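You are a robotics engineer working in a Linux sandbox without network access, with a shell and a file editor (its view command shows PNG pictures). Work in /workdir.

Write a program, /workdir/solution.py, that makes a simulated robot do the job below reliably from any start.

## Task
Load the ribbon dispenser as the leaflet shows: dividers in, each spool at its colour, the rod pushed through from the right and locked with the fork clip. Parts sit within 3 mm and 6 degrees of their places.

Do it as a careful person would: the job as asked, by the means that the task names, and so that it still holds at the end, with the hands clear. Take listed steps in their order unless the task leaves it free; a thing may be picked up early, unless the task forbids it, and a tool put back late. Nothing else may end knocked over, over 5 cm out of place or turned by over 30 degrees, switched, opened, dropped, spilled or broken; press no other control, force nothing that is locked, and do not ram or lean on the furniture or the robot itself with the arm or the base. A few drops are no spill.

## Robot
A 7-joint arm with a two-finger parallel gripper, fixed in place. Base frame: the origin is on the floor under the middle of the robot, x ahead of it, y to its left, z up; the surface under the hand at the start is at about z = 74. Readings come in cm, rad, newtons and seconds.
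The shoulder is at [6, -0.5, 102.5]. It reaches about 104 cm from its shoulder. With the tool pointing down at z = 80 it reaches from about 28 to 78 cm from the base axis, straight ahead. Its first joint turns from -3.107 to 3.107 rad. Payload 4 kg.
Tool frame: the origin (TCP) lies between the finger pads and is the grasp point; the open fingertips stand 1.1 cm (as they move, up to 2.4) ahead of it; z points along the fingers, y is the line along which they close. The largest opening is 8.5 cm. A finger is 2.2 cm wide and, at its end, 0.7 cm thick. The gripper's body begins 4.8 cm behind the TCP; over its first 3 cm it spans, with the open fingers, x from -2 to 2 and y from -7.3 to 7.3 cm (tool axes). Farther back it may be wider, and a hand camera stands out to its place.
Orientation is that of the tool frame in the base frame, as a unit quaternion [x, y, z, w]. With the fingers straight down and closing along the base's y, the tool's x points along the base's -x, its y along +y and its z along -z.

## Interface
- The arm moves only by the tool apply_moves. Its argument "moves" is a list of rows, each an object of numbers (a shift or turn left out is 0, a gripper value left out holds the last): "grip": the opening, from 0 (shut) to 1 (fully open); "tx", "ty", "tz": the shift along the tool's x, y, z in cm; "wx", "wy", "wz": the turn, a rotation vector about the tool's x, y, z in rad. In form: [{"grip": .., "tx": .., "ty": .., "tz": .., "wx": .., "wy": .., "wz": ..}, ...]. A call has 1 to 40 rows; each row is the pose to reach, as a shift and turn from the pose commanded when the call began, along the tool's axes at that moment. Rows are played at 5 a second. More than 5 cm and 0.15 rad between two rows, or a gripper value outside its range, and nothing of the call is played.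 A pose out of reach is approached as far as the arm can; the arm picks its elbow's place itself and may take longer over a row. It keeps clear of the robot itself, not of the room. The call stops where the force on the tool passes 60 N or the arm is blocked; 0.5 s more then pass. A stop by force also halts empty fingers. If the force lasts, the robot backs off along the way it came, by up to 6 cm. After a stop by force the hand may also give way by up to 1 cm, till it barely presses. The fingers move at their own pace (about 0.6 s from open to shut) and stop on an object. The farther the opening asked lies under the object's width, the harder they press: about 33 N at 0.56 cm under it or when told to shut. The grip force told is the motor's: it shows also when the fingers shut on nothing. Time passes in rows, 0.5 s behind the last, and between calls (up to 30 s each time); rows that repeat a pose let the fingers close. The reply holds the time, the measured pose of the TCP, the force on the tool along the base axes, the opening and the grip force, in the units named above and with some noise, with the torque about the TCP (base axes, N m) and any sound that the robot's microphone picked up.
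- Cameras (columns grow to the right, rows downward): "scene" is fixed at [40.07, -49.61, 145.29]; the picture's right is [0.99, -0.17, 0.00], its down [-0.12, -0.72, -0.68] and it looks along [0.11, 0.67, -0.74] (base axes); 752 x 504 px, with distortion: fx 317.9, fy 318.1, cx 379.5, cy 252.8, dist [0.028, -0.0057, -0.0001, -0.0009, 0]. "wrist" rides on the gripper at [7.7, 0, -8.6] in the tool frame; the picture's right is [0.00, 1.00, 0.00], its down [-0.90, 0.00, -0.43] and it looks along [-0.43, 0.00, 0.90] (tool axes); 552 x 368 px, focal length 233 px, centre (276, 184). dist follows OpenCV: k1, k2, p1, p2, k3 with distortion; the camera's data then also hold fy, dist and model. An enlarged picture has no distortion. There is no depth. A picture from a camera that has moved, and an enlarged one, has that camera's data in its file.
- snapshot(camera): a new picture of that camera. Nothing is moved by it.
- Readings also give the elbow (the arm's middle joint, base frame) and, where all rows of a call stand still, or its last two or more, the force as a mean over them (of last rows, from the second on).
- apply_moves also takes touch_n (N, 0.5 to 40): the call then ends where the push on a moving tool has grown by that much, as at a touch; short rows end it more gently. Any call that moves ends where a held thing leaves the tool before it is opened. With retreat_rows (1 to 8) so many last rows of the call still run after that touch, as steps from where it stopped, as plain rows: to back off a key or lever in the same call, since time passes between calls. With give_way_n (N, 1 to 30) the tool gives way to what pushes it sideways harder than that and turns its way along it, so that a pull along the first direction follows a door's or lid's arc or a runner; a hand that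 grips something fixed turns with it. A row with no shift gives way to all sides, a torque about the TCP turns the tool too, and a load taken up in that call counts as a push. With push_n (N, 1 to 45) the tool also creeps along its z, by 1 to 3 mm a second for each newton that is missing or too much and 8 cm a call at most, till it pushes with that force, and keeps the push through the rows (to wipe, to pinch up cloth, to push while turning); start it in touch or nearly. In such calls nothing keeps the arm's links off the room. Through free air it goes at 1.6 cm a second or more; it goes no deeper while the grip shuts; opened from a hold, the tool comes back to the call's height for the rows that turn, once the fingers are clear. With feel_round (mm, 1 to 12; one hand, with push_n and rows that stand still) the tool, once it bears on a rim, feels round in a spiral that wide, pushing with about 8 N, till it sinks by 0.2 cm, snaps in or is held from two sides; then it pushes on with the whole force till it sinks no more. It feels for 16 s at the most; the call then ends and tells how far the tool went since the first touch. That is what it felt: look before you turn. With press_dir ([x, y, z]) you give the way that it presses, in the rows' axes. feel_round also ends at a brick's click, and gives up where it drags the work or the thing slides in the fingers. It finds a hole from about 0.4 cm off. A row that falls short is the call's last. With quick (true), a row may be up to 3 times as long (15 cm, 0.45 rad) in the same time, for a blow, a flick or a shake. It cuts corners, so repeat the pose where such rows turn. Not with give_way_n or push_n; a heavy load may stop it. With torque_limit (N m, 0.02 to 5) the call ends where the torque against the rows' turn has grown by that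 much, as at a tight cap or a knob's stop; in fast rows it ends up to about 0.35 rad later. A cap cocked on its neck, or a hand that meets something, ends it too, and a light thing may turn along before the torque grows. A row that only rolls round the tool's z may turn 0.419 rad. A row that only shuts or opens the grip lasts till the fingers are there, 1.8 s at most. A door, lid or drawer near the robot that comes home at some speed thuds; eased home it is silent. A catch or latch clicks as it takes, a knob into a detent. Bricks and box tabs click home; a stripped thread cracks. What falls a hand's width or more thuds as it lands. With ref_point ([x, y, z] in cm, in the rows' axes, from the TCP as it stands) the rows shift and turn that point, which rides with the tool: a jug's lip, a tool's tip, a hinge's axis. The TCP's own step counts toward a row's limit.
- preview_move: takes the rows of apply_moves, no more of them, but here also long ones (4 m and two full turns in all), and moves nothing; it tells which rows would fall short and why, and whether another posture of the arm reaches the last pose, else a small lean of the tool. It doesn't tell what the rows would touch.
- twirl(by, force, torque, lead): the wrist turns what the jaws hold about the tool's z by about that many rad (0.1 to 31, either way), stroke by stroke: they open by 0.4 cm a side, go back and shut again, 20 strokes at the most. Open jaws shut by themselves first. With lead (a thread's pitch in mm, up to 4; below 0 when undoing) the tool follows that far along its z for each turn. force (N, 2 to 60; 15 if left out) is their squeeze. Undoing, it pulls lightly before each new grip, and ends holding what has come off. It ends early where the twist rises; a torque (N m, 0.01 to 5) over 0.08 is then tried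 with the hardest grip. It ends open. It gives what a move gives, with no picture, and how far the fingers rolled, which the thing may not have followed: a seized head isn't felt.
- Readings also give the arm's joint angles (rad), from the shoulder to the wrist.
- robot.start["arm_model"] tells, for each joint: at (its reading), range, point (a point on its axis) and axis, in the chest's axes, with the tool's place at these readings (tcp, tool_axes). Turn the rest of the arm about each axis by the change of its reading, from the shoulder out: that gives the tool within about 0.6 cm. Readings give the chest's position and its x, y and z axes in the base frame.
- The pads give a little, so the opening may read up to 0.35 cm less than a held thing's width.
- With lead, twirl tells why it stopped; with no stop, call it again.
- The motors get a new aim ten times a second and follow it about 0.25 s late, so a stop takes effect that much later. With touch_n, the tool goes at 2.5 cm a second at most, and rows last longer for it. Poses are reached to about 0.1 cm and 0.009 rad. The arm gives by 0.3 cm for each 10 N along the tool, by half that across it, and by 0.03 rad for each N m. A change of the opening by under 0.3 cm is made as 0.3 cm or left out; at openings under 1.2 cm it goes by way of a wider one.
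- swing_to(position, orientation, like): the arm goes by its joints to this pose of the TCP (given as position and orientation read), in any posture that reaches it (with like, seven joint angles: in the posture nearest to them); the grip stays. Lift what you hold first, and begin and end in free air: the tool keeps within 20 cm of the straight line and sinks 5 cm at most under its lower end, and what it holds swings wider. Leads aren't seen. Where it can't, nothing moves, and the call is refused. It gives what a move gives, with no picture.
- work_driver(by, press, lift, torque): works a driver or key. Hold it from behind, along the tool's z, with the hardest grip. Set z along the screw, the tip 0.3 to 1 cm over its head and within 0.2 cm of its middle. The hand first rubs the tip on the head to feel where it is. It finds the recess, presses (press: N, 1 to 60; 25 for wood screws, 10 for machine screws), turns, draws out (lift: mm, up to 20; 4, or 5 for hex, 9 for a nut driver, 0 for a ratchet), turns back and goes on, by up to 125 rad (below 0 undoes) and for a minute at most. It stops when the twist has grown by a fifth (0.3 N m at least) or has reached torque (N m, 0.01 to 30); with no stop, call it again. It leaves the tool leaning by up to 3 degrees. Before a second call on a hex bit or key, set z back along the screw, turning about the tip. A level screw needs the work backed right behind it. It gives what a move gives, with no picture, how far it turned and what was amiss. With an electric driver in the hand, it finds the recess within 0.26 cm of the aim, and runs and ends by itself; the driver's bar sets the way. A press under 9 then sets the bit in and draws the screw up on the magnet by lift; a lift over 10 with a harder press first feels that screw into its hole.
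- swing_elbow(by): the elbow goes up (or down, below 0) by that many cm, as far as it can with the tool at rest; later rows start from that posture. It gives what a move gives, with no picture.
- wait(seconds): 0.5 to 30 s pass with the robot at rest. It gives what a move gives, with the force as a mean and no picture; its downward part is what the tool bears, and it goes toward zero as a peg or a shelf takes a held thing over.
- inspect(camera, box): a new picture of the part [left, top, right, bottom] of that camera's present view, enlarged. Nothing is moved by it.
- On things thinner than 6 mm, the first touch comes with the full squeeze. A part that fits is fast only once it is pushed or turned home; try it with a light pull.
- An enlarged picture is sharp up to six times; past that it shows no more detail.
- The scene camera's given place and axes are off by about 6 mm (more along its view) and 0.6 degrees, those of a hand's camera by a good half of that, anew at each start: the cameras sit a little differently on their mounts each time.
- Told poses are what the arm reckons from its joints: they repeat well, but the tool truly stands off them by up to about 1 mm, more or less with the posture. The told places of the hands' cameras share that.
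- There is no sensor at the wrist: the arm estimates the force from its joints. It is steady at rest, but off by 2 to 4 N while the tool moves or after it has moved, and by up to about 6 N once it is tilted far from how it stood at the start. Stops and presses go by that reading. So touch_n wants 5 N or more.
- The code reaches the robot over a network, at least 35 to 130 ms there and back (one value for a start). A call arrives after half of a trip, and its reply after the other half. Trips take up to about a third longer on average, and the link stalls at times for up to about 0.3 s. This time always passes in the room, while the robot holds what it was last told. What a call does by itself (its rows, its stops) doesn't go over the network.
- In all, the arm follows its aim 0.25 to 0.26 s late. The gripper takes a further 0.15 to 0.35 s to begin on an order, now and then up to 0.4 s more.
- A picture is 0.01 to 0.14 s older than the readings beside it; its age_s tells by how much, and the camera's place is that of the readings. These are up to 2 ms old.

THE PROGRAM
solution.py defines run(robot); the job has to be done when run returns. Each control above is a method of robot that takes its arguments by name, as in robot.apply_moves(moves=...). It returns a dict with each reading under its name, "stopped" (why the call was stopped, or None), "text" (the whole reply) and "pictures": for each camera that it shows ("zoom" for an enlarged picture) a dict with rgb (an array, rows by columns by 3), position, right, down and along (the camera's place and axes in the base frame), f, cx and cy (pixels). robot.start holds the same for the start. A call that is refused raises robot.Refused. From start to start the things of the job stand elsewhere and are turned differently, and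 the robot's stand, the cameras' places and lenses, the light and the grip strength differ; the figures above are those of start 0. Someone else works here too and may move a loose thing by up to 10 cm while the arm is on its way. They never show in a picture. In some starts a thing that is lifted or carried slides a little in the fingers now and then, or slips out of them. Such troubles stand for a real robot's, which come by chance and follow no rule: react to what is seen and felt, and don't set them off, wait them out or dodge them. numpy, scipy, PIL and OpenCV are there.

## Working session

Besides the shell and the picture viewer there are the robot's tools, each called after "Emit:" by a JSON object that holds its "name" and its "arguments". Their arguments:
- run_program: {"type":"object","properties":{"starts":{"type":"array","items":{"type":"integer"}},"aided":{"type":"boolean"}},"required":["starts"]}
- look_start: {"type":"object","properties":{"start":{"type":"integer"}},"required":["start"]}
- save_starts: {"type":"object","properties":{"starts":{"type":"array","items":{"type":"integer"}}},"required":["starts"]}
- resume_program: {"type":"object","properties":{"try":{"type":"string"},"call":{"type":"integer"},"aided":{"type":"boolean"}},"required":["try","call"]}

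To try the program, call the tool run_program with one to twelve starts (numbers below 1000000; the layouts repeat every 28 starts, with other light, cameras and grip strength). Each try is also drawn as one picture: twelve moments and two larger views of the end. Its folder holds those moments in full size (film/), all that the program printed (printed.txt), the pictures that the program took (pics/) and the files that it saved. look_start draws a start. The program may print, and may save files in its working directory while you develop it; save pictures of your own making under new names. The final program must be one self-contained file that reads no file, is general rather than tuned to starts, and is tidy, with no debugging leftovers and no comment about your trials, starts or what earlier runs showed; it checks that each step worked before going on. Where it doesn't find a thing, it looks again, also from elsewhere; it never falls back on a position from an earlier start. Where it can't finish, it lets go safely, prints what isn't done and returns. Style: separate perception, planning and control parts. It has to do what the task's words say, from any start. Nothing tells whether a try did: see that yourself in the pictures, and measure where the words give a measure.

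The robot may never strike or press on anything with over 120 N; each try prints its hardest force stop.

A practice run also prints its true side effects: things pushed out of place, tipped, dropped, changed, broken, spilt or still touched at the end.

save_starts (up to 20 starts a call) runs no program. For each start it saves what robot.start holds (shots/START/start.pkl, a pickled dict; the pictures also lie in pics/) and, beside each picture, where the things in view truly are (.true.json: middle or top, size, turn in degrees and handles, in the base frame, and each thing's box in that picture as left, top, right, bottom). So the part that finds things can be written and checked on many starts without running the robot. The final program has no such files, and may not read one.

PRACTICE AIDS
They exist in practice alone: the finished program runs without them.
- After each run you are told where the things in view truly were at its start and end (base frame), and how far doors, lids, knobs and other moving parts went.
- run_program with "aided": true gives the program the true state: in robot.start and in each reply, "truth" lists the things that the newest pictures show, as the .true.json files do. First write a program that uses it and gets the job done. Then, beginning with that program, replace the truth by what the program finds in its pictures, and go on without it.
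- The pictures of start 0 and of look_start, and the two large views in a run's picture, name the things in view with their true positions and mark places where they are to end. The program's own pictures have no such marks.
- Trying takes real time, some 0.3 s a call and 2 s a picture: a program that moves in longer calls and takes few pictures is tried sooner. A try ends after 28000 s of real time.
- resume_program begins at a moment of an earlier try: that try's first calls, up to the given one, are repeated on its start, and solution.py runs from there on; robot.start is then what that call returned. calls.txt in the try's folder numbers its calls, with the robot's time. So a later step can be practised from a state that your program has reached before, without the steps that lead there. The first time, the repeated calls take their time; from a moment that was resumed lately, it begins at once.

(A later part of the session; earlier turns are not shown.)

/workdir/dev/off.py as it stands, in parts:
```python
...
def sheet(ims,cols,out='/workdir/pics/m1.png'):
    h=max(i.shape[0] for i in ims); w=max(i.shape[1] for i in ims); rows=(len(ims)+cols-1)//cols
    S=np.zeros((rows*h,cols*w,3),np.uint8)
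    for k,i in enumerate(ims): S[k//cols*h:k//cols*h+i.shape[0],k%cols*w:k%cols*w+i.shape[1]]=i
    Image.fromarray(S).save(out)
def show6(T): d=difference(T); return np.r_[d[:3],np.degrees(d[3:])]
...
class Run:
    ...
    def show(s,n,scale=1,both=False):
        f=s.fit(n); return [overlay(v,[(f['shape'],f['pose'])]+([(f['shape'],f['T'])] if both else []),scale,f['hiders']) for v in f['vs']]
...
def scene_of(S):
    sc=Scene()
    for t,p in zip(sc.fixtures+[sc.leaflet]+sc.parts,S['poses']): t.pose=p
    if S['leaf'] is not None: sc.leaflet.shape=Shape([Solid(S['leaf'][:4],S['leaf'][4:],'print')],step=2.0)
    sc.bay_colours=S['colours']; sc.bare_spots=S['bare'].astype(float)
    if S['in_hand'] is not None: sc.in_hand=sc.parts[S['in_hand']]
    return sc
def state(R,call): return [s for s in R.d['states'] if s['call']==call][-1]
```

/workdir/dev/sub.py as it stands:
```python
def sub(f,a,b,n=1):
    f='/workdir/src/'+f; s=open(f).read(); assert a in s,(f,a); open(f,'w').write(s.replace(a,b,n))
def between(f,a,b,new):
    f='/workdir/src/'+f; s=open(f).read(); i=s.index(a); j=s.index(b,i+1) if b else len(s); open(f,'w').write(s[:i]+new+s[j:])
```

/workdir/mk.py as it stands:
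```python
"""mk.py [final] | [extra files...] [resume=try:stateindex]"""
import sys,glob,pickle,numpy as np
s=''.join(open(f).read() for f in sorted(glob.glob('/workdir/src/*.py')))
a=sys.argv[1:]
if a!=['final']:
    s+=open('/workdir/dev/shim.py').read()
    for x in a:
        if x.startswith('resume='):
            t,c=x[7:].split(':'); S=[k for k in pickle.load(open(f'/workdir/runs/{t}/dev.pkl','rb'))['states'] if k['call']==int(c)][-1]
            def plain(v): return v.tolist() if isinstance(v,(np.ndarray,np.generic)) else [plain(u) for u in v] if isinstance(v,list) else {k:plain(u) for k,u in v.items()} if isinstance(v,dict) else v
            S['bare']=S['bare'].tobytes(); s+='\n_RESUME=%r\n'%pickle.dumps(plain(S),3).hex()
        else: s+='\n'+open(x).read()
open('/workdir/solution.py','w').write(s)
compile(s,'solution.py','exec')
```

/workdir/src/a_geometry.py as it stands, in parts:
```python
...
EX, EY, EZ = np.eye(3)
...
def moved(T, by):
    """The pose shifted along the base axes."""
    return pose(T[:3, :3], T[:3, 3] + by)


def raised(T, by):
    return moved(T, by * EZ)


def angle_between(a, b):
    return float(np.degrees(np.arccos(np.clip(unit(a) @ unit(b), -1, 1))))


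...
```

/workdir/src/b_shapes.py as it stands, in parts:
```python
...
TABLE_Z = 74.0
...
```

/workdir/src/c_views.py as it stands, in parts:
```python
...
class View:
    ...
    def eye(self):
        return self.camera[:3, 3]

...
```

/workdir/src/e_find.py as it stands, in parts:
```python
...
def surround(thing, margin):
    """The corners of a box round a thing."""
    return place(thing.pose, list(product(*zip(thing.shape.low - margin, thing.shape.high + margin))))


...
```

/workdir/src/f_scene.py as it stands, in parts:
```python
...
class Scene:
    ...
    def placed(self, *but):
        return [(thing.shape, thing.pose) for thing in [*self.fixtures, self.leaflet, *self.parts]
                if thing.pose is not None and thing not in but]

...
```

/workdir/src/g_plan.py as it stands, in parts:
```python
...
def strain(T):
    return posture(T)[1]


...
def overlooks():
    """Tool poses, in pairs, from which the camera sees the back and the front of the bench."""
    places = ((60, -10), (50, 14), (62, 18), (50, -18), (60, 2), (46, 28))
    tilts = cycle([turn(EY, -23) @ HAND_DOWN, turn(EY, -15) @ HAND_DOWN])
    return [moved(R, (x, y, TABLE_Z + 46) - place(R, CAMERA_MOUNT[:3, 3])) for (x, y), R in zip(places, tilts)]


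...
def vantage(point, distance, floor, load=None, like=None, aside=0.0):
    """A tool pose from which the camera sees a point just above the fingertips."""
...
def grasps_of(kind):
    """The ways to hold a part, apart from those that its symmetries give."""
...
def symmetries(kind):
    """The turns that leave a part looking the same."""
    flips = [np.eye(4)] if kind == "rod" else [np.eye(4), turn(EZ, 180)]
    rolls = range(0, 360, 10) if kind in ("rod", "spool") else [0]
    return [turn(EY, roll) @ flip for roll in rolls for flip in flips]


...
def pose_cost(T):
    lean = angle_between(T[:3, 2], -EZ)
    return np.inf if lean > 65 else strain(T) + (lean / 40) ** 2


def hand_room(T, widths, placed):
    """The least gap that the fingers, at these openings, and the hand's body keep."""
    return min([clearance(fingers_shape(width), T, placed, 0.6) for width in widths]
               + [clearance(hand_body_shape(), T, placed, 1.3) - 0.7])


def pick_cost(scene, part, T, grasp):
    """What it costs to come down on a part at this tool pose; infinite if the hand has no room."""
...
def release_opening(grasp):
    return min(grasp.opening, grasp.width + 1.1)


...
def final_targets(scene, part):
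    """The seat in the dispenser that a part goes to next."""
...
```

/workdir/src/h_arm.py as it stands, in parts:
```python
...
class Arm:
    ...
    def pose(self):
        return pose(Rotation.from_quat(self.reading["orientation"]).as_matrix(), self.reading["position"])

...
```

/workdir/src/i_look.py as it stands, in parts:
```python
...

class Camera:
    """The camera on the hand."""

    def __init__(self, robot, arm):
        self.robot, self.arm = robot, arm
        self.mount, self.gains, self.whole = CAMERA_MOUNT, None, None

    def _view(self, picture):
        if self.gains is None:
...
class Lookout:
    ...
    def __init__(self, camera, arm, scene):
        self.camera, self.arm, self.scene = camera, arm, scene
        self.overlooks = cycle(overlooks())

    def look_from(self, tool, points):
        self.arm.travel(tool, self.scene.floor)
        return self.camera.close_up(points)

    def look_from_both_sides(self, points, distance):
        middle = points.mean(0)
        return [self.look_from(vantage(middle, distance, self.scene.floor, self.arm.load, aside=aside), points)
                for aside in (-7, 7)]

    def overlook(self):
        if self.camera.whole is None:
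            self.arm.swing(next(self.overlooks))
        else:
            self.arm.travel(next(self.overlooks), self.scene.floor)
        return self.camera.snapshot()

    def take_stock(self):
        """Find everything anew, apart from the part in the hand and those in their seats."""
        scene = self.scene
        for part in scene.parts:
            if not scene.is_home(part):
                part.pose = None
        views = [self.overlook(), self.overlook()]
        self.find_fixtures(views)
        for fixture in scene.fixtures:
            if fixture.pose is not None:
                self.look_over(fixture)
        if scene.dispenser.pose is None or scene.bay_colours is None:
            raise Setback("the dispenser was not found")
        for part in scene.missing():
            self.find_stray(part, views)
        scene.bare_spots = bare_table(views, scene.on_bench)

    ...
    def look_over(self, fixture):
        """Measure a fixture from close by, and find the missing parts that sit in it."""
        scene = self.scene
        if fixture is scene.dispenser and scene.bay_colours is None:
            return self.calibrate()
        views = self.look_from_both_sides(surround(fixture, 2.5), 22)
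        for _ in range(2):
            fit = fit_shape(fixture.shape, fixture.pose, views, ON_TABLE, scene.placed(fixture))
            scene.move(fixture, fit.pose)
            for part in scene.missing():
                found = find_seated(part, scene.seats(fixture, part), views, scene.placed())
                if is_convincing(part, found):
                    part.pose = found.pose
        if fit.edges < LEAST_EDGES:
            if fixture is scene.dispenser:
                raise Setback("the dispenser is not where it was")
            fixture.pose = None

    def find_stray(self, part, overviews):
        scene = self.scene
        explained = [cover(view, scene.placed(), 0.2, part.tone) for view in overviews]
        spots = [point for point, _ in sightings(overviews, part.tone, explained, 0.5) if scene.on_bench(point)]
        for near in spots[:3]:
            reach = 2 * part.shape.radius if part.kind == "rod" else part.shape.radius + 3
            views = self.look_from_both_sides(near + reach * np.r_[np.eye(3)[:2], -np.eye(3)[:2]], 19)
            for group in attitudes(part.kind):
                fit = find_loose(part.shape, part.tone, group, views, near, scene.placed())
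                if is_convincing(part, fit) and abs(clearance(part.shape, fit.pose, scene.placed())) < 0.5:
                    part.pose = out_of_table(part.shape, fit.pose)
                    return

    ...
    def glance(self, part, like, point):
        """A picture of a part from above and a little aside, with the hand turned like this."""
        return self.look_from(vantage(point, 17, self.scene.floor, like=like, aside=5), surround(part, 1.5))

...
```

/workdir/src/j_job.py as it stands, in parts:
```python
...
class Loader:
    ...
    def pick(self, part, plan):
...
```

```bash
cd /workdir && cat > /tmp/e.py <<'E'
exec(open('dev/sub.py').read())
between('i_look.py','    def look_from_both_sides','    def overlook','''    def look_from_both_sides(self, points):
        floor = max(self.scene.floor, SEARCH_FLOOR)
        return [self.look_from(vantage(points.mean(0), 22, floor, self.arm.load, aside=aside), points)
                for aside in (-7.5, 7.5)]

''')
sub('i_look.py','surround(fixture, 2.5), 22)','surround(fixture, 2.5))')
sub('i_look.py','-np.eye(3)[:2]], 19)','-np.eye(3)[:2]])')
sub('i_look.py','''class Camera:''','''SEARCH_FLOOR = TABLE_Z + 14  # over things that are not known yet


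class Camera:''')
sub('i_look.py','''        self.overlooks = cycle(overlooks())
''','''        self.overlooks = cycle(overlooks())
        self.side = -1  # changes with each fresh start, so that a glare does not blind it twice
''')
sub('i_look.py','''        views = [self.overlook(), self.overlook()]
''','''        self.side = -self.side
        views = [self.overlook(), self.overlook()]
''')
sub('i_look.py','like=like, aside=5)','like=like, aside=5 * self.side)')
E
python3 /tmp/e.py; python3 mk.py
```

```text
(no output)
```

Emit:
{"name": "run_program", "arguments": {"starts": [5,20,26,27]}}

```text
start 5: the program ran to its end; ended at 424 s after 290 calls; force stops 0; side effects: none; picture: runs/016_start5/film.png
truly, at the start (base frame, cm): white ribbon dispenser middle [61.6, -8.4, 76.9], turned -90.0 degrees; red ribbon spool middle [49.4, 4.8, 77.1], turned -164.0 degrees; yellow ribbon spool middle [44.9, 20.3, 77.1], turned -164.0 degrees; green ribbon spool middle [50.9, -0.4, 77.1], turned -164.0 degrees; blue ribbon spool middle [46.4, 15.1, 77.1], turned -164.0 degrees; pink ribbon spool middle [47.9, 9.9, 77.1], turned -164.0 degrees; black divider middle [72.9, 6.7, 77.3], turned -88.0 degrees; black divider middle [73.0, 2.2, 77.3], turned -88.0 degrees; black divider middle [73.1, -2.3, 77.3], turned -88.0 degrees; black divider middle [73.3, -6.8, 77.3], turned -88.0 degrees; orange fork clip middle [68.6, 13.9, 74.8], turned -36.0 degrees; spindle rod middle [46.9, -17.0, 76.5], turned 38.0 degrees; spool rest middle [47.9, 9.9, 74.6], turned -74.0 degrees; rod rest middle [46.3, -16.1, 75.4], turned -52.0 degrees; divider rest middle [73.0, 2.2, 74.9], turned -88.0 degrees
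truly, at the end (base frame, cm): white ribbon dispenser middle [61.5, -8.4, 76.9], turned -90.0 degrees; red ribbon spool middle [61.6, -2.9, 78.0], turned -180.0 degrees; yellow ribbon spool middle [61.5, -5.8, 78.0], turned 1.0 degrees; green ribbon spool middle [61.5, -8.5, 78.0], turned 180.0 degrees; blue ribbon spool middle [61.5, -11.4, 78.0], turned -179.0 degrees; pink ribbon spool middle [61.6, -14.2, 78.0], turned 0.0 degrees; black divider middle [61.6, -10.1, 78.2], turned -90.0 degrees; black divider middle [61.6, -12.9, 78.2], turned -90.0 degrees; black divider middle [61.6, -4.4, 78.2], turned -89.0 degrees; black divider middle [61.5, -7.2, 78.2], turned -90.0 degrees; orange fork clip middle [61.4, -0.7, 78.7], turned -90.0 degrees; spindle rod middle [61.6, -8.9, 78.0], turned 0.0 degrees; divider rest middle [74.6, 1.6, 74.9], turned -96.0 degrees; leaflet middle [88.8, -5.9, 87.3], turned -91.0 degrees; spool rest middle [47.9, 9.9, 74.6], turned -74.0 degrees; rod rest middle [46.3, -16.1, 75.4], turned -52.0 degrees
part slipped out of the fingers. | The dispenser is loaded and locked.

start 20: the program ran to its end; ended at 702 s after 492 calls; force stops 0; side effects: none; picture: runs/016_start20/film.png
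truly, at the start (base frame, cm): white ribbon dispenser middle [64.4, -8.9, 76.9], turned -89.0 degrees; red ribbon spool middle [51.8, -7.2, 77.1], turned -164.0 degrees; yellow ribbon spool middle [47.4, 8.4, 77.1], turned -164.0 degrees; green ribbon spool middle [53.2, -12.4, 77.1], turned -164.0 degrees; blue ribbon spool middle [48.9, 3.2, 77.1], turned -164.0 degrees; pink ribbon spool middle [50.3, -2.0, 77.1], turned -164.0 degrees; black divider middle [76.0, -5.0, 77.3], turned -92.0 degrees; black divider middle [75.8, -9.5, 77.3], turned -92.0 degrees; black divider middle [75.6, -14.0, 77.3], turned -92.0 degrees; black divider middle [75.5, -18.5, 77.3], turned -92.0 degrees; orange fork clip middle [72.8, 4.3, 74.7], turned -104.0 degrees; spindle rod middle [63.9, -31.8, 76.5], turned -35.0 degrees; spool rest middle [50.3, -2.0, 74.6], turned -74.0 degrees; rod rest middle [64.5, -30.9, 75.4], turned -125.0 degrees
truly, at the end (base frame, cm): white ribbon dispenser middle [64.4, -8.9, 76.9], turned -90.0 degrees; red ribbon spool middle [64.2, -3.3, 78.0], turned 0.0 degrees; yellow ribbon spool middle [64.2, -6.2, 78.0], turned 1.0 degrees; green ribbon spool middle [64.2, -9.0, 78.0], turned -179.0 degrees; blue ribbon spool middle [64.2, -11.8, 78.0], turned -179.0 degrees; pink ribbon spool middle [64.4, -14.8, 78.0], turned 179.0 degrees; black divider middle [64.3, -4.8, 78.2], turned -90.0 degrees; black divider middle [64.4, -13.4, 78.2], turned -90.0 degrees; black divider middle [64.3, -7.7, 78.2], turned -90.0 degrees; black divider middle [64.4, -10.5, 78.2], turned -90.0 degrees; orange fork clip middle [64.3, -1.2, 78.7], turned -90.0 degrees; spindle rod middle [64.3, -9.4, 78.0], turned 0.0 degrees; divider rest middle [75.8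, -8.7, 74.9], turned -96.0 degrees; spool rest middle [50.3, -2.0, 74.6], turned -74.0 degrees; leaflet middle [93.2, -12.0, 87.3], turned -90.0 degrees; rod rest middle [64.5, -30.9, 75.4], turned -125.0 degrees
part slipped out of the fingers. | The dispenser is loaded and locked.

start 26: the program ran to its end; ended at 392 s after 271 calls; force stops 0; side effects: none; picture: runs/016_start26/film.png
truly, at the start (base frame, cm): white ribbon dispenser middle [62.4, 10.1, 76.9], turned -85.0 degrees; red ribbon spool middle [44.8, 7.4, 77.1], turned -173.0 degrees; yellow ribbon spool middle [42.7, 23.5, 77.1], turned -173.0 degrees; green ribbon spool middle [45.5, 2.0, 77.1], turned -173.0 degrees; blue ribbon spool middle [43.4, 18.1, 77.1], turned -173.0 degrees; pink ribbon spool middle [44.1, 12.7, 77.1], turned -173.0 degrees; black divider middle [73.6, 12.5, 77.3], turned -90.0 degrees; black divider middle [73.6, 8.0, 77.3], turned -90.0 degrees; black divider middle [73.6, 3.5, 77.3], turned -90.0 degrees; black divider middle [73.6, -1.0, 77.3], turned -90.0 degrees; orange fork clip middle [72.8, 21.6, 75.4], turned -30.0 degrees; spindle rod middle [53.1, -13.8, 76.5], turned -16.0 degrees; spool rest middle [44.1, 12.7, 74.6], turned -83.0 degrees; rod rest middle [53.4, -12.7, 75.4], turned -106.0 degrees; divider rest middle [73.6, 8.0, 74.9], turned -90.0 degrees
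truly, at the end (base frame, cm): white ribbon dispenser middle [62.4, 10.1, 76.9], turned -85.0 degrees; red ribbon spool middle [62.0, 15.6, 78.0], turned 5.0 degrees; yellow ribbon spool middle [62.3, 12.8, 78.0], turned -175.0 degrees; green ribbon spool middle [62.5, 9.9, 78.0], turned -175.0 degrees; blue ribbon spool middle [62.7, 7.0, 78.0], turned 5.0 degrees; pink ribbon spool middle [62.9, 4.2, 78.0], turned 4.0 degrees; black divider middle [62.6, 8.5, 78.2], turned -85.0 degrees; black divider middle [62.3, 11.3, 78.2], turned -85.0 degrees; black divider middle [62.0, 14.2, 78.2], turned -85.0 degrees; black divider middle [62.8, 5.6, 78.2], turned -85.0 degrees; orange fork clip middle [61.8, 17.9, 78.7], turned -85.0 degrees; spindle rod middle [62.5, 9.7, 78.0], turned 5.0 degrees; divider rest middle [73.6, 8.0, 74.9], turned -90.0 degrees; spool rest middle [44.1, 12.7, 74.6], turned -83.0 degrees; leaflet middle [88.6, 4.3, 87.3], turned -90.0 degrees; rod rest middle [53.4, -12.7, 75.4], turned -106.0 degrees
part slipped out of the fingers. | The dispenser is loaded and locked.

start 27: the program ran to its end; ended at 2539 s after 1767 calls; force stops 0; side effects: rod keeper is still touched; picture: runs/016_start27/film.png
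truly, at the start (base frame, cm): white ribbon dispenser middle [64.9, 5.2, 76.9], turned -96.0 degrees; red ribbon spool middle [51.0, 8.5, 77.1], turned -160.0 degrees; yellow ribbon spool middle [45.5, 23.8, 77.1], turned -160.0 degrees; green ribbon spool middle [52.8, 3.5, 77.1], turned -160.0 degrees; blue ribbon spool middle [47.4, 18.7, 77.1], turned -160.0 degrees; pink ribbon spool middle [49.2, 13.6, 77.1], turned -160.0 degrees; black divider middle [78.3, 9.4, 77.3], turned -93.0 degrees; black divider middle [78.0, 4.9, 77.3], turned -93.0 degrees; black divider middle [77.8, 0.4, 77.3], turned -93.0 degrees; black divider middle [77.6, -4.1, 77.3], turned -93.0 degrees; orange fork clip middle [72.7, 15.8, 74.7], turned -3.0 degrees; spindle rod middle [45.1, -12.6, 76.5], turned -18.0 degrees; spool rest middle [49.2, 13.6, 74.6], turned -70.0 degrees; rod rest middle [45.5, -11.6, 75.4], turned -108.0 degrees; divider rest middle [78.0, 4.9, 74.9], turned -93.0 degrees
truly, at the end (base frame, cm): white ribbon dispenser middle [64.9, 5.2, 76.9], turned -96.0 degrees; red ribbon spool middle [65.4, 10.6, 78.0], turned 174.0 degrees; yellow ribbon spool middle [65.2, 7.8, 78.0], turned 173.0 degrees; green ribbon spool middle [64.9, 5.0, 78.0], turned 173.0 degrees; blue ribbon spool middle [64.5, 2.3, 78.0], turned -6.0 degrees; pink ribbon spool middle [64.3, -0.6, 78.0], turned 174.0 degrees; black divider middle [65.3, 9.2, 78.2], turned -95.0 degrees; black divider middle [65.0, 6.4, 78.2], turned -96.0 degrees; black divider middle [64.4, 0.7, 78.2], turned -96.0 degrees; orange fork clip middle [58.5, -15.1, 78.2], turned -37.0 degrees; spindle rod middle [64.8, 4.7, 78.0], turned -6.0 degrees; rod rest middle [45.4, -11.5, 75.4], turned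 -108.0 degrees; divider rest middle [78.0, 4.9, 74.9], turned -93.0 degrees; spool rest middle [49.2, 13.6, 74.6], turned -70.0 degrees; white shelf bar middle [54.8, -43.8, 74.8], turned -90.0 degrees; white shelf bar middle [62.3, -43.8, 74.8], turned -90.0 degrees
clip does not sit in the fingers as it should.x12 | While leaving the bench: the clip does not sit in the fingers as it should. | Not in place: clip.
```

```bash
cd /workdir && for s in 5 20 26; do echo == $s; grep -B7 -A1 "SETBACK" runs/016_start$s/log.txt | cut -c1-190 | grep -v "^work"; done; echo == 27; grep -n -m1 -B14 "SETBACK" runs/016_start27/log.txt | cut -c1-170
```

```text
== 5
   fit#138 measure_fixture dispenser [71, 72] d [-0.02 -0.50 -0.04 | -0.0 -0.0 0.1] e0.56 t0.49 s0.34
let_go @211 t304 lean 27 left [-0.00 0.40 0.12 | -0.1 0.2 0.1]
   fit#139 measure_fixture dispenser [73] d [0.03 0.48 0.08 | 0.0 0.0 -0.1] e0.75 t0.60 s0.44
   fit#140 measure rod [73] d [0.02 -0.12 -0.01 | 0.0 0.0 0.1] e0.58 t0.99 s1.00
pick @215 t308 clip w2.9 o4.0 c3.0 tool [68.65 15.58 76.76 lean 12 final False
   fit#141 measure clip [74] d [-0.01 -0.08 0.09 | 0.4 0.1 6.9] e0.83 t1.00 s1.00
   fit#142 measure clip [74, 75] d [-0.07 -0.25 -0.00 | 1.0 0.1 -1.8] e0.82 t1.00 s0.99
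SETBACK @223 the part slipped out of the fingers
== 20
   glide @244 touch off [ 0.07 -0.03  1.51] F [1.2, 0.6, -0.2] 
   glide @246 touch off [0.05 0.03 1.51] F [-0.3, -0.5, 0.1] 
   glide @248 touch off [ 0.04 -0.03  1.5 ] F [-0.3, 0.4, 0.6] 
   glide @250 touch off [-0.07  0.02  1.51] F [-0.3, 0.1, -0.1] 
   glide @252 touch off [ 0.03 -0.05  1.52] F [-0.6, 0.3, -0.7] 
   glide @254 touch off [-0.02 -0.07  1.5 ] F [-1.1, 0.3, -0.5] 
put @255 t346 divider
SETBACK @257 the part slipped out of the fingers
== 26
   glide @60 touch off [ 0.18 -0.    1.05] F [1.6, 1.3, 0.6] 
let_go @60 t86 lean 0 left [-0.19 0.02 0.68 | -0.1 0.4 0.3]
   fit#82 measure_fixture dispenser [25] d [-0.01 0.04 -0.00 | -0.0 -0.0 0.1] e0.73 t0.58 s0.81
   fit#83 measure divider [25] d [-0.06 -0.03 0.20 | -0.2 -0.2 0.6] e0.62 t0.98 s0.98
pick @64 t90 divider w0.4 o1.7 c0.0 tool [73.59 -1.06 80.59 lean 0 final True
   fit#84 measure divider [26] d [-0.00 0.05 0.19 | -0.0 0.3 -0.0] e0.79 t0.99 s0.90
   fit#85 measure divider [26, 27] d [-0.04 -0.04 -0.12 | 0.1 -0.4 0.1] e0.68 t1.00 s0.93
SETBACK @71 the part slipped out of the fingers
== 27
728-   fit#490 measure clip [424] d [-0.00 -0.28 -0.03 | 1.1 0.3 -0.2] e0.69 t1.00 s1.00
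729-   fit#491 measure clip [424, 425] d [0.01 -0.33 0.01 | -1.3 -0.4 0.6] e0.71 t1.00 s1.00
730-   fit#492 measure_held clip [426] d [-0.72 0.05 -0.09 | 1.6 -1.9 -1.0] e0.68 t0.98 s1.00
731-put @1494 t2126 clip
732-   fit#493 measure_held clip [427] d [-0.11 -0.02 0.15 | -0.0 3.3 0.5] e0.69 t1.00 s1.00
733-   glide @1499 touch off [ 1.44 -0.7   0.41] F [0.5, 0.2, -0.5] 
734-let_go @1499 t2136 lean 10 left [0.07 -0.06 -0.49 | 0.4 0.4 -0.0]
735-   fit#494 measure clip [428] d [0.06 -0.19 -0.38 | 1.7 0.4 1.5] e0.44 t0.97 s1.00
736-pick @1503 t2141 clip w2.9 o4.4 c1.5 tool [55.50 -13.89 76.6 lean 12 final False
737-   fit#495 measure clip [429] d [-0.02 -0.30 -0.17 | 1.8 0.4 0.7] e0.71 t1.00 s1.00
738-   fit#496 measure clip [429, 430] d [0.01 -0.44 0.01 | -1.5 -0.4 0.5] e0.70 t1.00 s1.00
739-   fit#497 measure_held clip [431] d [-0.18 -0.02 0.36 | 0.3 1.5 -0.3] e0.40 t0.84 s1.00
740-put @1512 t2153 clip
741-   fit#498 measure_held clip [432] d [0.11 -0.00 -0.01 | -0.2 -0.7 -0.1] e0.37 t0.80 s1.00
742:SETBACK @1515 the clip does not sit in the fingers as it should
```

```bash
cd /workdir && grep -n "^pick\|^put\|SETBACK\|^let_go" runs/016_start27/log.txt | sed -n 28,62p | cut -c1-150; grep -c "^pick.*clip" runs/016_start27/log.txt; echo; sed -n '/^pick.*divider/,/SETBACK/p' runs/016_start20/log.txt | tail -62 | cut -c1-140 | grep -v "measure divider"
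```

```text
122:pick @197 t300 rod w2.4 o4.0 c0.0 tool [42.32 -21.83 78.0 lean 19 final True
126:put @206 t312 rod
129:let_go @213 t330 lean 18 left [-0.05 0.46 0.05 | 0.0 0.1 -0.1]
132:pick @217 t334 clip w2.9 o4.0 c3.0 tool [71.98 17.29 76.60 lean 6 final False
136:put @226 t351 clip
138:let_go @231 t363 lean 2 left [0.07 -0.21 -0.05 | 0.1 0.1 0.1]
140:pick @235 t367 clip w2.9 o4.4 c1.5 tool [55.13 -13.74 76.6 lean 12 final False
144:put @244 t380 clip
147:let_go @249 t388 lean 9 left [-0.01 -0.12 -0.05 | 0.6 -0.4 -0.0]
149:pick @253 t393 clip w2.9 o4.4 c1.5 tool [55.18 -13.71 76.7 lean 12 final False
153:put @262 t404 clip
156:let_go @267 t412 lean 8 left [-0.00 -0.03 0.01 | 0.2 -0.1 0.2]
158:pick @271 t417 clip w2.9 o4.4 c1.5 tool [55.15 -13.61 76.6 lean 12 final False
162:put @280 t429 clip
165:let_go @285 t437 lean 9 left [0.01 -0.06 -0.01 | 0.3 -0.0 0.1]
167:pick @289 t441 clip w2.9 o4.4 c1.5 tool [55.15 -13.74 76.6 lean 13 final False
171:put @298 t453 clip
174:let_go @303 t462 lean 9 left [0.02 -0.09 -0.07 | 0.5 -0.0 0.0]
176:pick @307 t466 clip w2.9 o4.4 c1.5 tool [55.25 -13.72 76.6 lean 13 final False
180:put @316 t478 clip
182:let_go @321 t486 lean 10 left [0.00 -0.20 -0.16 | 0.2 -0.0 0.3]
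184:pick @325 t491 clip w2.9 o4.4 c1.5 tool [55.31 -13.80 76.6 lean 13 final False
188:put @334 t503 clip
190:let_go @339 t511 lean 11 left [0.02 -0.16 -0.16 | 0.6 -0.1 -0.2]
192:pick @343 t516 clip w2.9 o4.4 c1.5 tool [55.27 -13.79 76.6 lean 13 final False
196:put @352 t528 clip
199:let_go @357 t537 lean 9 left [-0.01 -0.10 -0.05 | 0.4 0.0 -0.0]
201:pick @361 t541 clip w2.9 o4.4 c1.5 tool [55.18 -13.78 76.6 lean 13 final False
205:put @370 t553 clip
208:let_go @375 t561 lean 9 left [0.03 -0.11 -0.12 | -0.1 0.0 0.2]
210:pick @379 t566 clip w2.9 o4.4 c1.5 tool [55.27 -13.78 76.6 lean 13 final False
214:put @388 t578 clip
217:let_go @393 t587 lean 9 left [0.02 -0.05 -0.13 | 0.3 0.1 -0.2]
219:pick @397 t591 clip w2.9 o4.4 c1.5 tool [55.23 -13.79 76.6 lean 13 final False
223:put @406 t604 clip
72

   fit#210 measure green [85, 86] d [0.05 0.02 -0.11 | -0.3 -0.0 -0.1] e0.75 t0.95 s1.00
   fit#211 measure_held green [87] d [-0.03 -0.01 -0.02 | -0.0 0.3 -0.3] e0.65 t0.88 s1.00
put @383 t528 green spool
   fit#212 measure_held green [88, 89] d [0.00 0.00 0.01 | 0.0 0.2 -0.1] e0.69 t0.91 s1.00
   fit#213 measure_fixture dispenser [88, 89] d [-0.01 -0.11 -0.01 | 0.0 0.0 -0.3] e0.83 t0.64 s0.33
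   glide @389 touch off [0.02 0.04 0.34] F [-1.9, 0.3, 1.3] 
let_go @389 t536 lean 0 left [-0.08 -0.06 -0.09 | 0.3 -0.0 -0.2]
   fit#214 measure_fixture dispenser [90] d [-0.01 0.08 0.02 | 0.0 0.0 0.3] e0.60 t0.53 s0.28
   fit#215 measure green [90] d [-0.13 -0.00 0.06 | 0.7 0.0 -0.4] e0.85 t0.98 s0.87
pick @393 t540 blue spool w4.9 o6.8 c0.0 tool [48.76 3.09 78.66  lean 1 final True
   fit#216 measure blue [91] d [0.10 -0.04 0.05 | 1.4 -0.0 0.3] e0.80 t0.90 s1.00
   fit#217 measure blue [91, 92] d [-0.05 -0.04 -0.15 | 0.3 0.0 -0.2] e0.69 t0.92 s1.00
   fit#218 measure_held blue [93] d [0.08 -0.01 0.02 | 0.0 -0.1 -0.3] e0.72 t0.88 s1.00
put @402 t557 blue spool
   fit#219 measure_held blue [94, 95] d [0.00 0.00 -0.00 | 0.0 0.1 0.0] e0.75 t0.83 s1.00
   fit#220 measure_fixture dispenser [94, 95] d [-0.05 -0.09 -0.04 | 0.0 0.0 -0.2] e0.84 t0.78 s0.21
let_go @408 t566 lean 0 left [0.01 0.02 -0.10 | 0.1 -0.2 0.1]
   fit#221 measure_fixture dispenser [96] d [0.04 -0.04 -0.01 | 0.0 0.0 0.2] e0.71 t0.58 s0.26
   fit#222 measure blue [96] d [0.02 0.06 -0.03 | 0.8 0.0 -0.1] e0.77 t0.91 s0.88
pick @412 t571 pink spool w4.9 o6.8 c0.0 tool [50.27 -2.06 78.71 lean 0 final True
   fit#223 measure pink [97] d [0.06 -0.07 0.03 | 0.6 -0.0 0.6] e0.74 t0.93 s1.00
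   fit#224 measure pink [97, 98] d [-0.07 -0.03 -0.14 | 0.3 0.0 -0.1] e0.67 t0.94 s1.00
   fit#225 measure_held pink [99] d [0.02 -0.01 0.03 | 0.0 0.1 -0.2] e0.71 t0.94 s1.00
put @421 t584 pink spool
   fit#226 measure_held pink [100, 101] d [0.00 0.00 0.00 | 0.0 0.1 -0.0] e0.74 t0.80 s1.00
   fit#227 measure_fixture dispenser [100, 101] d [-0.01 0.06 -0.04 | 0.0 0.0 -0.2] e0.71 t0.74 s0.29
   glide @427 touch off [-0.02 -0.02  0.44] F [-1.2, 0.7, 1.7] 
let_go @427 t597 lean 0 left [-0.08 0.01 0.03 | -0.0 -0.1 -0.1]
   fit#228 measure_fixture dispenser [102] d [-0.06 0.03 0.05 | 0.0 0.0 0.1] e0.60 t0.81 s0.36
   fit#229 measure pink [102] d [-0.06 0.00 0.02 | 0.6 -0.0 -0.3] e0.79 t0.95 s0.87
pick @431 t601 rod w2.4 o4.0 c0.0 tool [58.27 -39.85 78.2 lean 18 final True
   fit#230 measure rod [103] d [-0.06 -0.05 0.07 | -0.7 0.0 -0.3] e0.70 t0.92 s1.00
   fit#231 measure rod [103, 104] d [0.04 0.09 -0.11 | 0.3 0.0 0.1] e0.68 t0.94 s1.00
   fit#232 measure_held rod [105] d [-0.02 -0.02 -0.03 | 0.0 0.2 0.1] e0.65 t0.99 s1.00
put @440 t614 rod
   fit#233 measure_held rod [106, 107] d [0.08 0.01 -0.15 | 0.0 0.3 -0.1] e0.81 t0.96 s0.50
   fit#234 measure_fixture dispenser [106, 107] d [0.04 -0.03 -0.22 | 0.0 0.0 -0.4] e0.62 t0.63 s0.54
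let_go @447 t632 lean 27 left [0.07 -0.17 0.16 | -0.4 -0.2 0.0]
   fit#235 measure_fixture dispenser [108] d [0.01 -0.00 0.13 | 0.0 0.0 0.1] e0.48 t0.56 s0.50
   fit#236 measure rod [108] d [-0.04 0.23 -0.01 | 0.0 -0.0 -0.2] e0.52 t0.95 s1.00
pick @451 t637 clip w2.9 o4.0 c3.0 tool [73.23 5.30 77.10  lean 8 final False
   fit#237 measure clip [109] d [0.03 -0.17 0.10 | -3.8 -0.5 -0.9] e0.64 t0.99 s1.00
   fit#238 measure clip [109, 110] d [-0.02 -0.09 0.00 | -1.5 0.3 -0.4] e0.69 t0.99 s1.00
   fit#239 measure_held clip [111] d [-0.03 -0.02 0.13 | 0.1 0.3 0.0] e0.65 t0.97 s1.00
put @460 t651 clip
   fit#240 measure_held clip [112] d [0.04 -0.01 -0.06 | -0.4 -0.6 0.1] e0.61 t0.97 s1.00
   glide @465 touch off [ 0.1  -0.04  0.4 ] F [-1.6, 0.0, 2.1] 
let_go @465 t661 lean 4 left [-0.02 0.04 -0.00 | 0.2 -0.1 0.1]
   fit#241 measure clip [113] d [-0.12 0.01 0.02 | 2.1 -0.8 -0.4] e0.58 t0.99 s1.00
pick @469 t665 clip w2.9 o4.4 c0.0 tool [50.63 -23.12 76.5 lean 43 final True
   fit#242 measure clip [114] d [-0.06 -0.19 -0.00 | 0.8 0.2 -1.9] e0.63 t1.00 s1.00
   fit#243 measure clip [114, 115] d [0.01 -0.23 -0.02 | -0.2 0.1 0.3] e0.66 t1.00 s1.00
   fit#244 measure_held clip [116] d [-0.39 0.04 0.44 | 0.5 2.6 -0.7] e0.64 t1.00 s1.00
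put @478 t678 clip
   fit#245 measure_held clip [117, 118] d [0.08 -0.05 -0.19 | -0.4 -0.8 0.0] e0.69 t1.00 s0.71
   fit#246 measure_fixture dispenser [117, 118] d [-0.03 0.04 0.15 | 0.0 0.0 -0.1] e0.71 t0.44 s0.42
   glide @486 touch off [ 0.09 -0.    1.02] F [-0.1, -0.1, 3.3] 
let_go @486 t695 lean 47 left [0.06 -0.16 0.12 | -0.2 0.1 -0.3]
   fit#247 measure_fixture dispenser [119] d [0.05 0.10 0.07 | 0.0 0.0 0.0] e0.56 t0.51 s0.52
   fit#248 measure clip [119] d [0.03 -0.04 -0.11 | -0.5 0.5 -0.2] e0.50 t0.97 s0.76
finish @490 t699 
cpu 32 calls 492 pics 120
```

```bash
cd /workdir && grep -n "^pick\|^put\|SETBACK\|^let_go\|SOUND" runs/016_start20/log.txt | head -32 | cut -c1-120; sed -n '/^pick @2[0-3]/,/SETBACK/p' runs/016_start20/log.txt | head -5; awk '/^pick @[0-9]* t[0-9]* divider/{n++} n==4' runs/016_start20/log.txt | head -22 | cut -c1-130
```

```text
26:pick @28 t50 divider w0.4 o1.7 c0.2 tool [75.59 -5.14 80.52 lean 8 final True
30:put @36 t61 divider
34:let_go @42 t68 lean 8 left [-0.04 0.02 -0.07 | 0.1 0.3 -0.0]
37:pick @46 t73 divider w0.4 o1.7 c0.2 tool [75.25 -18.63 80.6 lean 8 final True
41:put @54 t82 divider
52:put @74 t108 divider
63:put @94 t134 divider
75:put @115 t160 divider
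86:put @135 t186 divider
97:put @155 t213 divider
108:put @175 t239 divider
119:put @195 t266 divider
130:put @215 t292 divider
141:put @235 t319 divider
152:put @255 t346 divider
153:SETBACK @257 the part slipped out of the fingers
179:pick @282 t386 divider w0.4 o1.7 c0.2 tool [75.12 -13.26 80.5 lean 8 final True
183:put @290 t397 divider
186:let_go @296 t405 lean 8 left [-0.05 0.04 -0.07 | 0.2 0.5 0.3]
189:pick @300 t410 divider w0.4 o1.7 c0.2 tool [75.72 -4.25 80.53 lean 8 final True
193:put @308 t419 divider
197:let_go @314 t427 lean 8 left [0.00 -0.04 0.00 | 0.1 -0.2 -0.0]
200:pick @318 t432 divider w0.4 o1.7 c0.2 tool [75.52 -8.77 80.54 lean 8 final True
204:put @326 t441 divider
207:let_go @332 t449 lean 8 left [-0.01 0.01 -0.02 | -0.1 0.4 0.5]
210:pick @336 t454 red spool w4.9 o6.8 c0.0 tool [51.79 -7.19 78.75 lean 1 final True
214:put @345 t468 red spool
217:let_go @351 t480 lean 0 left [0.10 -0.00 -0.02 | 0.1 -0.1 0.1]
220:pick @355 t485 yellow spool w4.9 o6.8 c0.0 tool [47.29 8.26 78.63  lean 1 final True
224:put @364 t498 yellow spool
228:let_go @370 t511 lean 0 left [0.01 -0.00 0.61 | -0.2 -0.3 -0.2]
231:pick @374 t515 green spool w4.9 o6.8 c0.0 tool [53.25 -12.36 78.7 lean 0 final True
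pick @300 t410 divider w0.4 o1.7 c0.2 tool [75.72 -4.25 80.53 lean 8 final True
   fit#181 measure divider [61] d [0.07 0.06 0.16 | 0.3 -0.0 0.3] e0.64 t0.97 s0.88
   fit#182 measure divider [61, 62] d [0.01 -0.03 -0.09 | -0.0 0.0 0.1] e0.55 t0.98 s0.90
   fit#183 measure_held divider [63] d [0.01 -0.01 -0.01 | 0.2 0.2 0.0] e0.74 t0.98 s1.00
put @308 t419 divider
   fit#184 measure_held divider [64, 65] d [-0.04 -0.01 0.01 | -0.3 -0.1 -0.1] e0.75 t0.95 s1.00
   fit#185 measure_fixture dispenser [64, 65] d [0.02 0.05 -0.01 | 0.0 0.0 0.1] e0.69 t0.56 s0.76
   glide @314 touch off [0.08 0.02 0.39] F [-0.2, 0.2, 1.1] 
let_go @314 t427 lean 8 left [0.00 -0.04 0.00 | 0.1 -0.2 -0.0]
   fit#186 measure_fixture dispenser [66] d [-0.03 -0.04 0.05 | 0.0 0.0 -0.1] e0.76 t0.65 s0.71
   fit#187 measure divider [66] d [-0.03 0.00 0.10 | 0.3 0.3 0.1] e0.51 t0.99 s0.99
```

View /workdir/runs/016_start20/film.png

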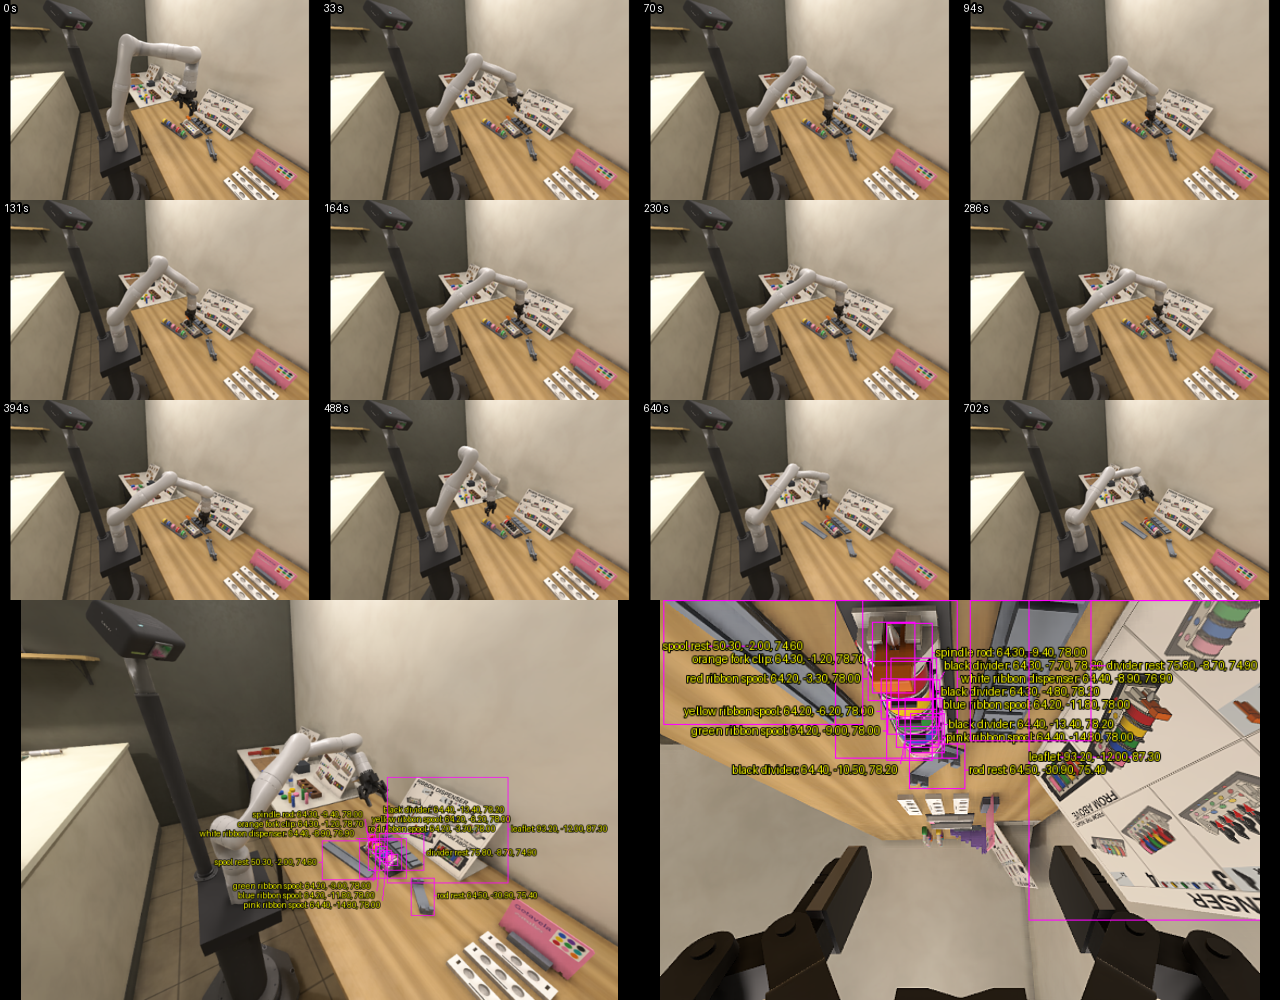

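```bash
cd /workdir && sed -n 30,54p runs/016_start20/log.txt | cut -c1-130; sed -n 75,80p runs/016_start20/log.txt | cut -c1-130; cat > /tmp/a.py <<'E'
exec(open('/workdir/dev/off.py').read())
R=Run('016_start20')
ks=[k for k,f in enumerate(R.d['fits']) if f['who']=='measure_held']
ims=R.show(ks[2])+R.show(ks[3])+R.show(ks[3]+1)
sheet(ims[:6],3)
E
python3 /tmp/a.py
```

```text
put @36 t61 divider
   fit#73 measure_held divider [17, 18] d [-0.03 0.00 0.02 | 0.1 -0.1 -0.1] e0.82 t0.94 s1.00
   fit#74 measure_fixture dispenser [17, 18] d [0.01 0.02 -0.07 | 0.0 -0.0 -0.0] e0.64 t0.66 s0.89
   glide @42 touch off [-0.04 -0.02  0.31] F [-0.6, 0.4, 0.8] 
let_go @42 t68 lean 8 left [-0.04 0.02 -0.07 | 0.1 0.3 -0.0]
   fit#75 measure_fixture dispenser [19] d [0.05 0.09 0.08 | 0.0 0.0 -0.0] e0.71 t0.80 s0.83
   fit#76 measure divider [19] d [-0.04 0.00 0.07 | -0.1 0.4 0.2] e0.57 t0.94 s0.99
pick @46 t73 divider w0.4 o1.7 c0.2 tool [75.25 -18.63 80.6 lean 8 final True
   fit#77 measure divider [20] d [0.07 -0.03 0.11 | -0.2 0.3 0.4] e0.71 t0.97 s0.86
   fit#78 measure divider [20, 21] d [0.00 0.00 -0.01 | 0.0 -0.0 -0.0] e0.60 t0.98 s0.90
   fit#79 measure_held divider [22] d [0.02 -0.03 0.05 | -0.2 -0.0 -0.2] e0.73 t0.96 s0.93
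put @54 t82 divider
   fit#80 measure_held divider [23, 24] d [-0.10 0.01 0.03 | 0.0 -0.1 -0.3] e0.71 t0.90 s1.00
   fit#81 measure_fixture dispenser [23, 24] d [-0.05 -0.09 -0.09 | 0.0 0.0 0.0] e0.67 t0.60 s0.84
   glide @60 touch off [-0.02  0.03  1.35] F [-1.3, 0.0, 0.9] 
   glide @61 touch off [0.02 0.02 1.36] F [-2.5, 0.0, 0.3] 
   glide @63 touch off [0.02 0.01 1.38] F [-1.7, 0.0, 0.0] 
   glide @65 touch off [ 0.01 -0.03  1.35] F [-1.0, 0.5, 1.7] 
   glide @67 touch off [-0.01  0.06  1.43] F [-1.3, 1.4, 1.0] 
   glide @69 touch off [ 0.03 -0.04  1.4 ] F [-1.2, -0.5, 0.8] 
   glide @71 touch off [0.18 0.   1.38] F [2.0, -0.6, -0.3] 
   glide @73 touch off [-0.25 -0.01  1.38] F [-2.8, 0.0, 0.1] 
put @74 t108 divider
   fit#82 measure_held divider [25, 26] d [0.03 -0.00 0.13 | -0.2 -0.0 -0.3] e0.74 t0.89 s1.00
   fit#83 measure_fixture dispenser [25, 26] d [-0.00 -0.00 0.00 | 0.0 -0.0 0.0] e0.66 t0.59 s0.84
put @115 t160 divider
   fit#86 measure_held divider [29, 30] d [0.02 -0.00 0.00 | -0.3 -0.0 -0.2] e0.46 t0.93 s0.93
   fit#87 measure_fixture rack [29, 30] d [-0.01 -0.07 0.06 | 0.0 0.0 0.2] e0.60 t0.96 s0.68
   glide @121 touch off [ 0.15 -0.03  1.62] F [-1.3, 0.0, 0.8] 
   glide @122 touch off [ 0.12 -0.07  1.61] F [-0.9, -0.5, 0.4] 
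   glide @124 touch off [ 0.1  -0.01  1.6 ] F [0.3, -0.7, 0.4] 
```

View /workdir/pics/m1.png

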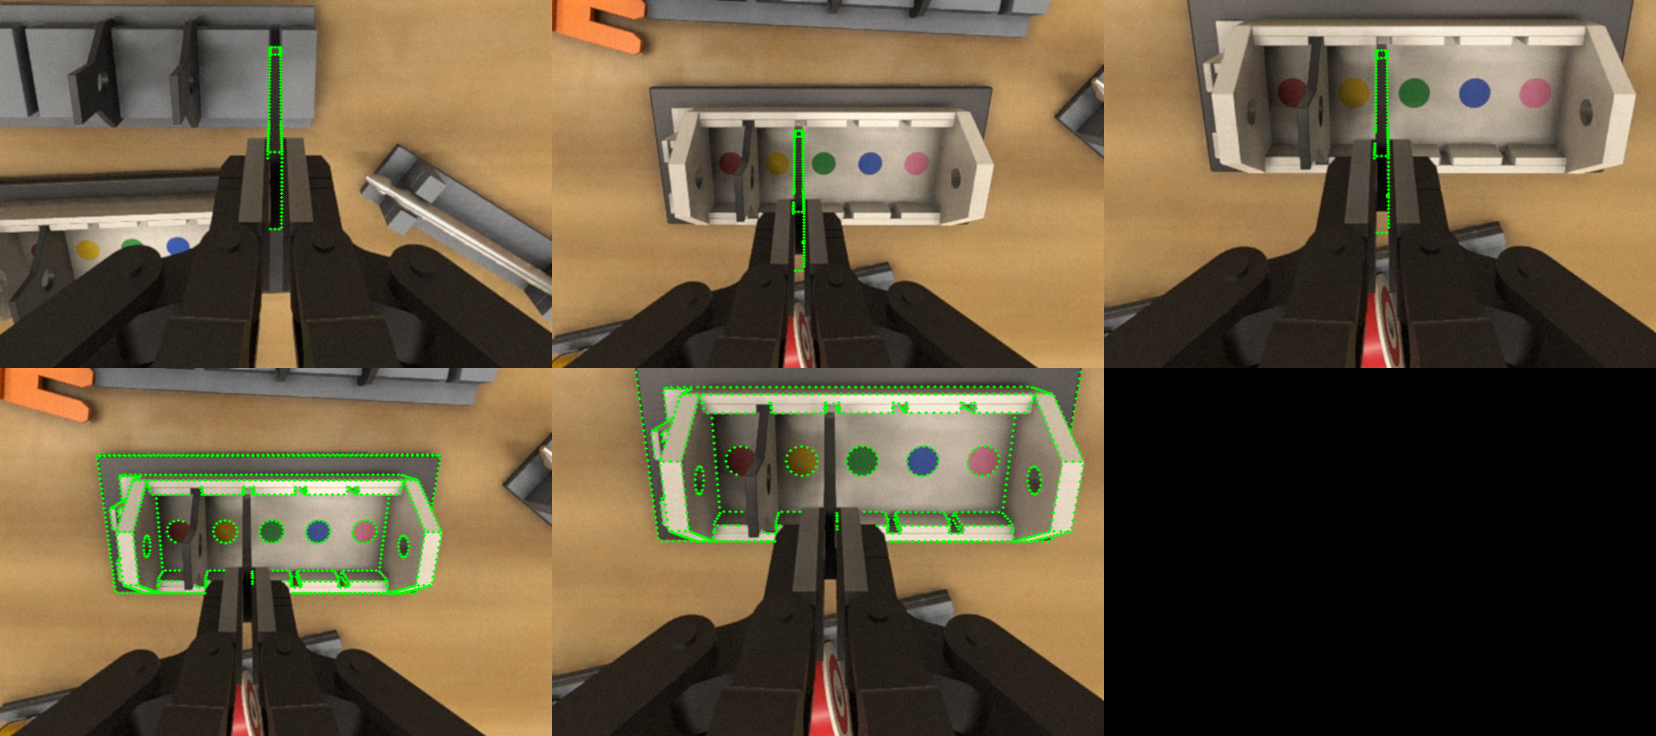

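```bash
cd /workdir && cat > /tmp/a.py <<'E'
exec(open('/workdir/dev/off.py').read())
R=Run('016_start27'); sc=scene_of(state(R,253)); part=sc.clip
print(show6(part.pose)); tg=final_targets(sc,part)[0]
for g in grasps_of('clip'):
    if not g.to_seat or g.opening==3.6: continue
    row=[]
    for s in symmetries('clip'):
        T=tg.pose@s@g.tool; far=moved(T,tg.way*tg.standoff); oth=sc.placed(part)
        P=part.pose@s@g.tool
        row.append('place lean %2.0f str %.1f far+6 %.1f room %.2f | pick %s'%(angle_between(T[:3,2],-EZ),strain(T),strain(raised(far,6)),hand_room(T,[g.width,release_opening(g)],oth),'-' if P[2,2]>-.4 else '%.1f %.1f'%(pose_cost(P),pick_cost(sc,part,P,g))))
    print(g.width,round(angle_between(g.tool[:3,2],-EZ)),row)
E
python3 /tmp/a.py
```

```text
[ 55.99 -13.99  74.6   57.74 -77.91 -80.82]
2.94 60 ['place lean 60 str inf far+6 inf room 0.35 | pick 1.1 0.5', 'place lean 60 str 0.0 far+6 0.0 room -2.50 | pick -']
2.94 52 ['place lean 52 str inf far+6 inf room 0.42 | pick 1.4 0.5', 'place lean 52 str 0.0 far+6 0.0 room -1.71 | pick -']
2.94 45 ['place lean 45 str inf far+6 inf room 0.52 | pick 1.7 0.5', 'place lean 45 str 0.0 far+6 0.0 room -0.46 | pick -']
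2.94 35 ['place lean 35 str 0.3 far+6 1.2 room 0.60 | pick inf inf', 'place lean 35 str 0.0 far+6 0.0 room -0.15 | pick -']
2.94 35 ['place lean 35 str 0.0 far+6 0.0 room -0.15 | pick -', 'place lean 35 str 0.4 far+6 1.2 room 0.55 | pick inf inf']
2.94 45 ['place lean 45 str 0.1 far+6 0.0 room -0.22 | pick -', 'place lean 45 str inf far+6 inf room 0.46 | pick inf inf']
2.94 52 ['place lean 52 str 0.2 far+6 0.1 room -0.41 | pick -', 'place lean 52 str inf far+6 inf room 0.41 | pick inf inf']
2.94 60 ['place lean 60 str 0.3 far+6 0.1 room -1.61 | pick -', 'place lean 60 str inf far+6 inf room 0.35 | pick inf 0.5']
1.16 45 ['place lean 45 str 1.5 far+6 0.4 room -0.26 | pick -', 'place lean 45 str inf far+6 inf room -0.25 | pick -']
1.16 20 ['place lean 20 str 0.4 far+6 0.6 room 0.00 | pick -', 'place lean 20 str inf far+6 inf room 0.03 | pick -']
1.16 0 ['place lean  0 str 0.9 far+6 0.9 room 0.21 | pick -', 'place lean  0 str 0.0 far+6 0.0 room 0.21 | pick -']
1.16 20 ['place lean 20 str inf far+6 inf room 0.03 | pick -', 'place lean 20 str 0.0 far+6 0.0 room 0.00 | pick -']
1.16 45 ['place lean 45 str inf far+6 inf room -0.25 | pick -', 'place lean 45 str 0.6 far+6 0.4 room -0.26 | pick -']
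```

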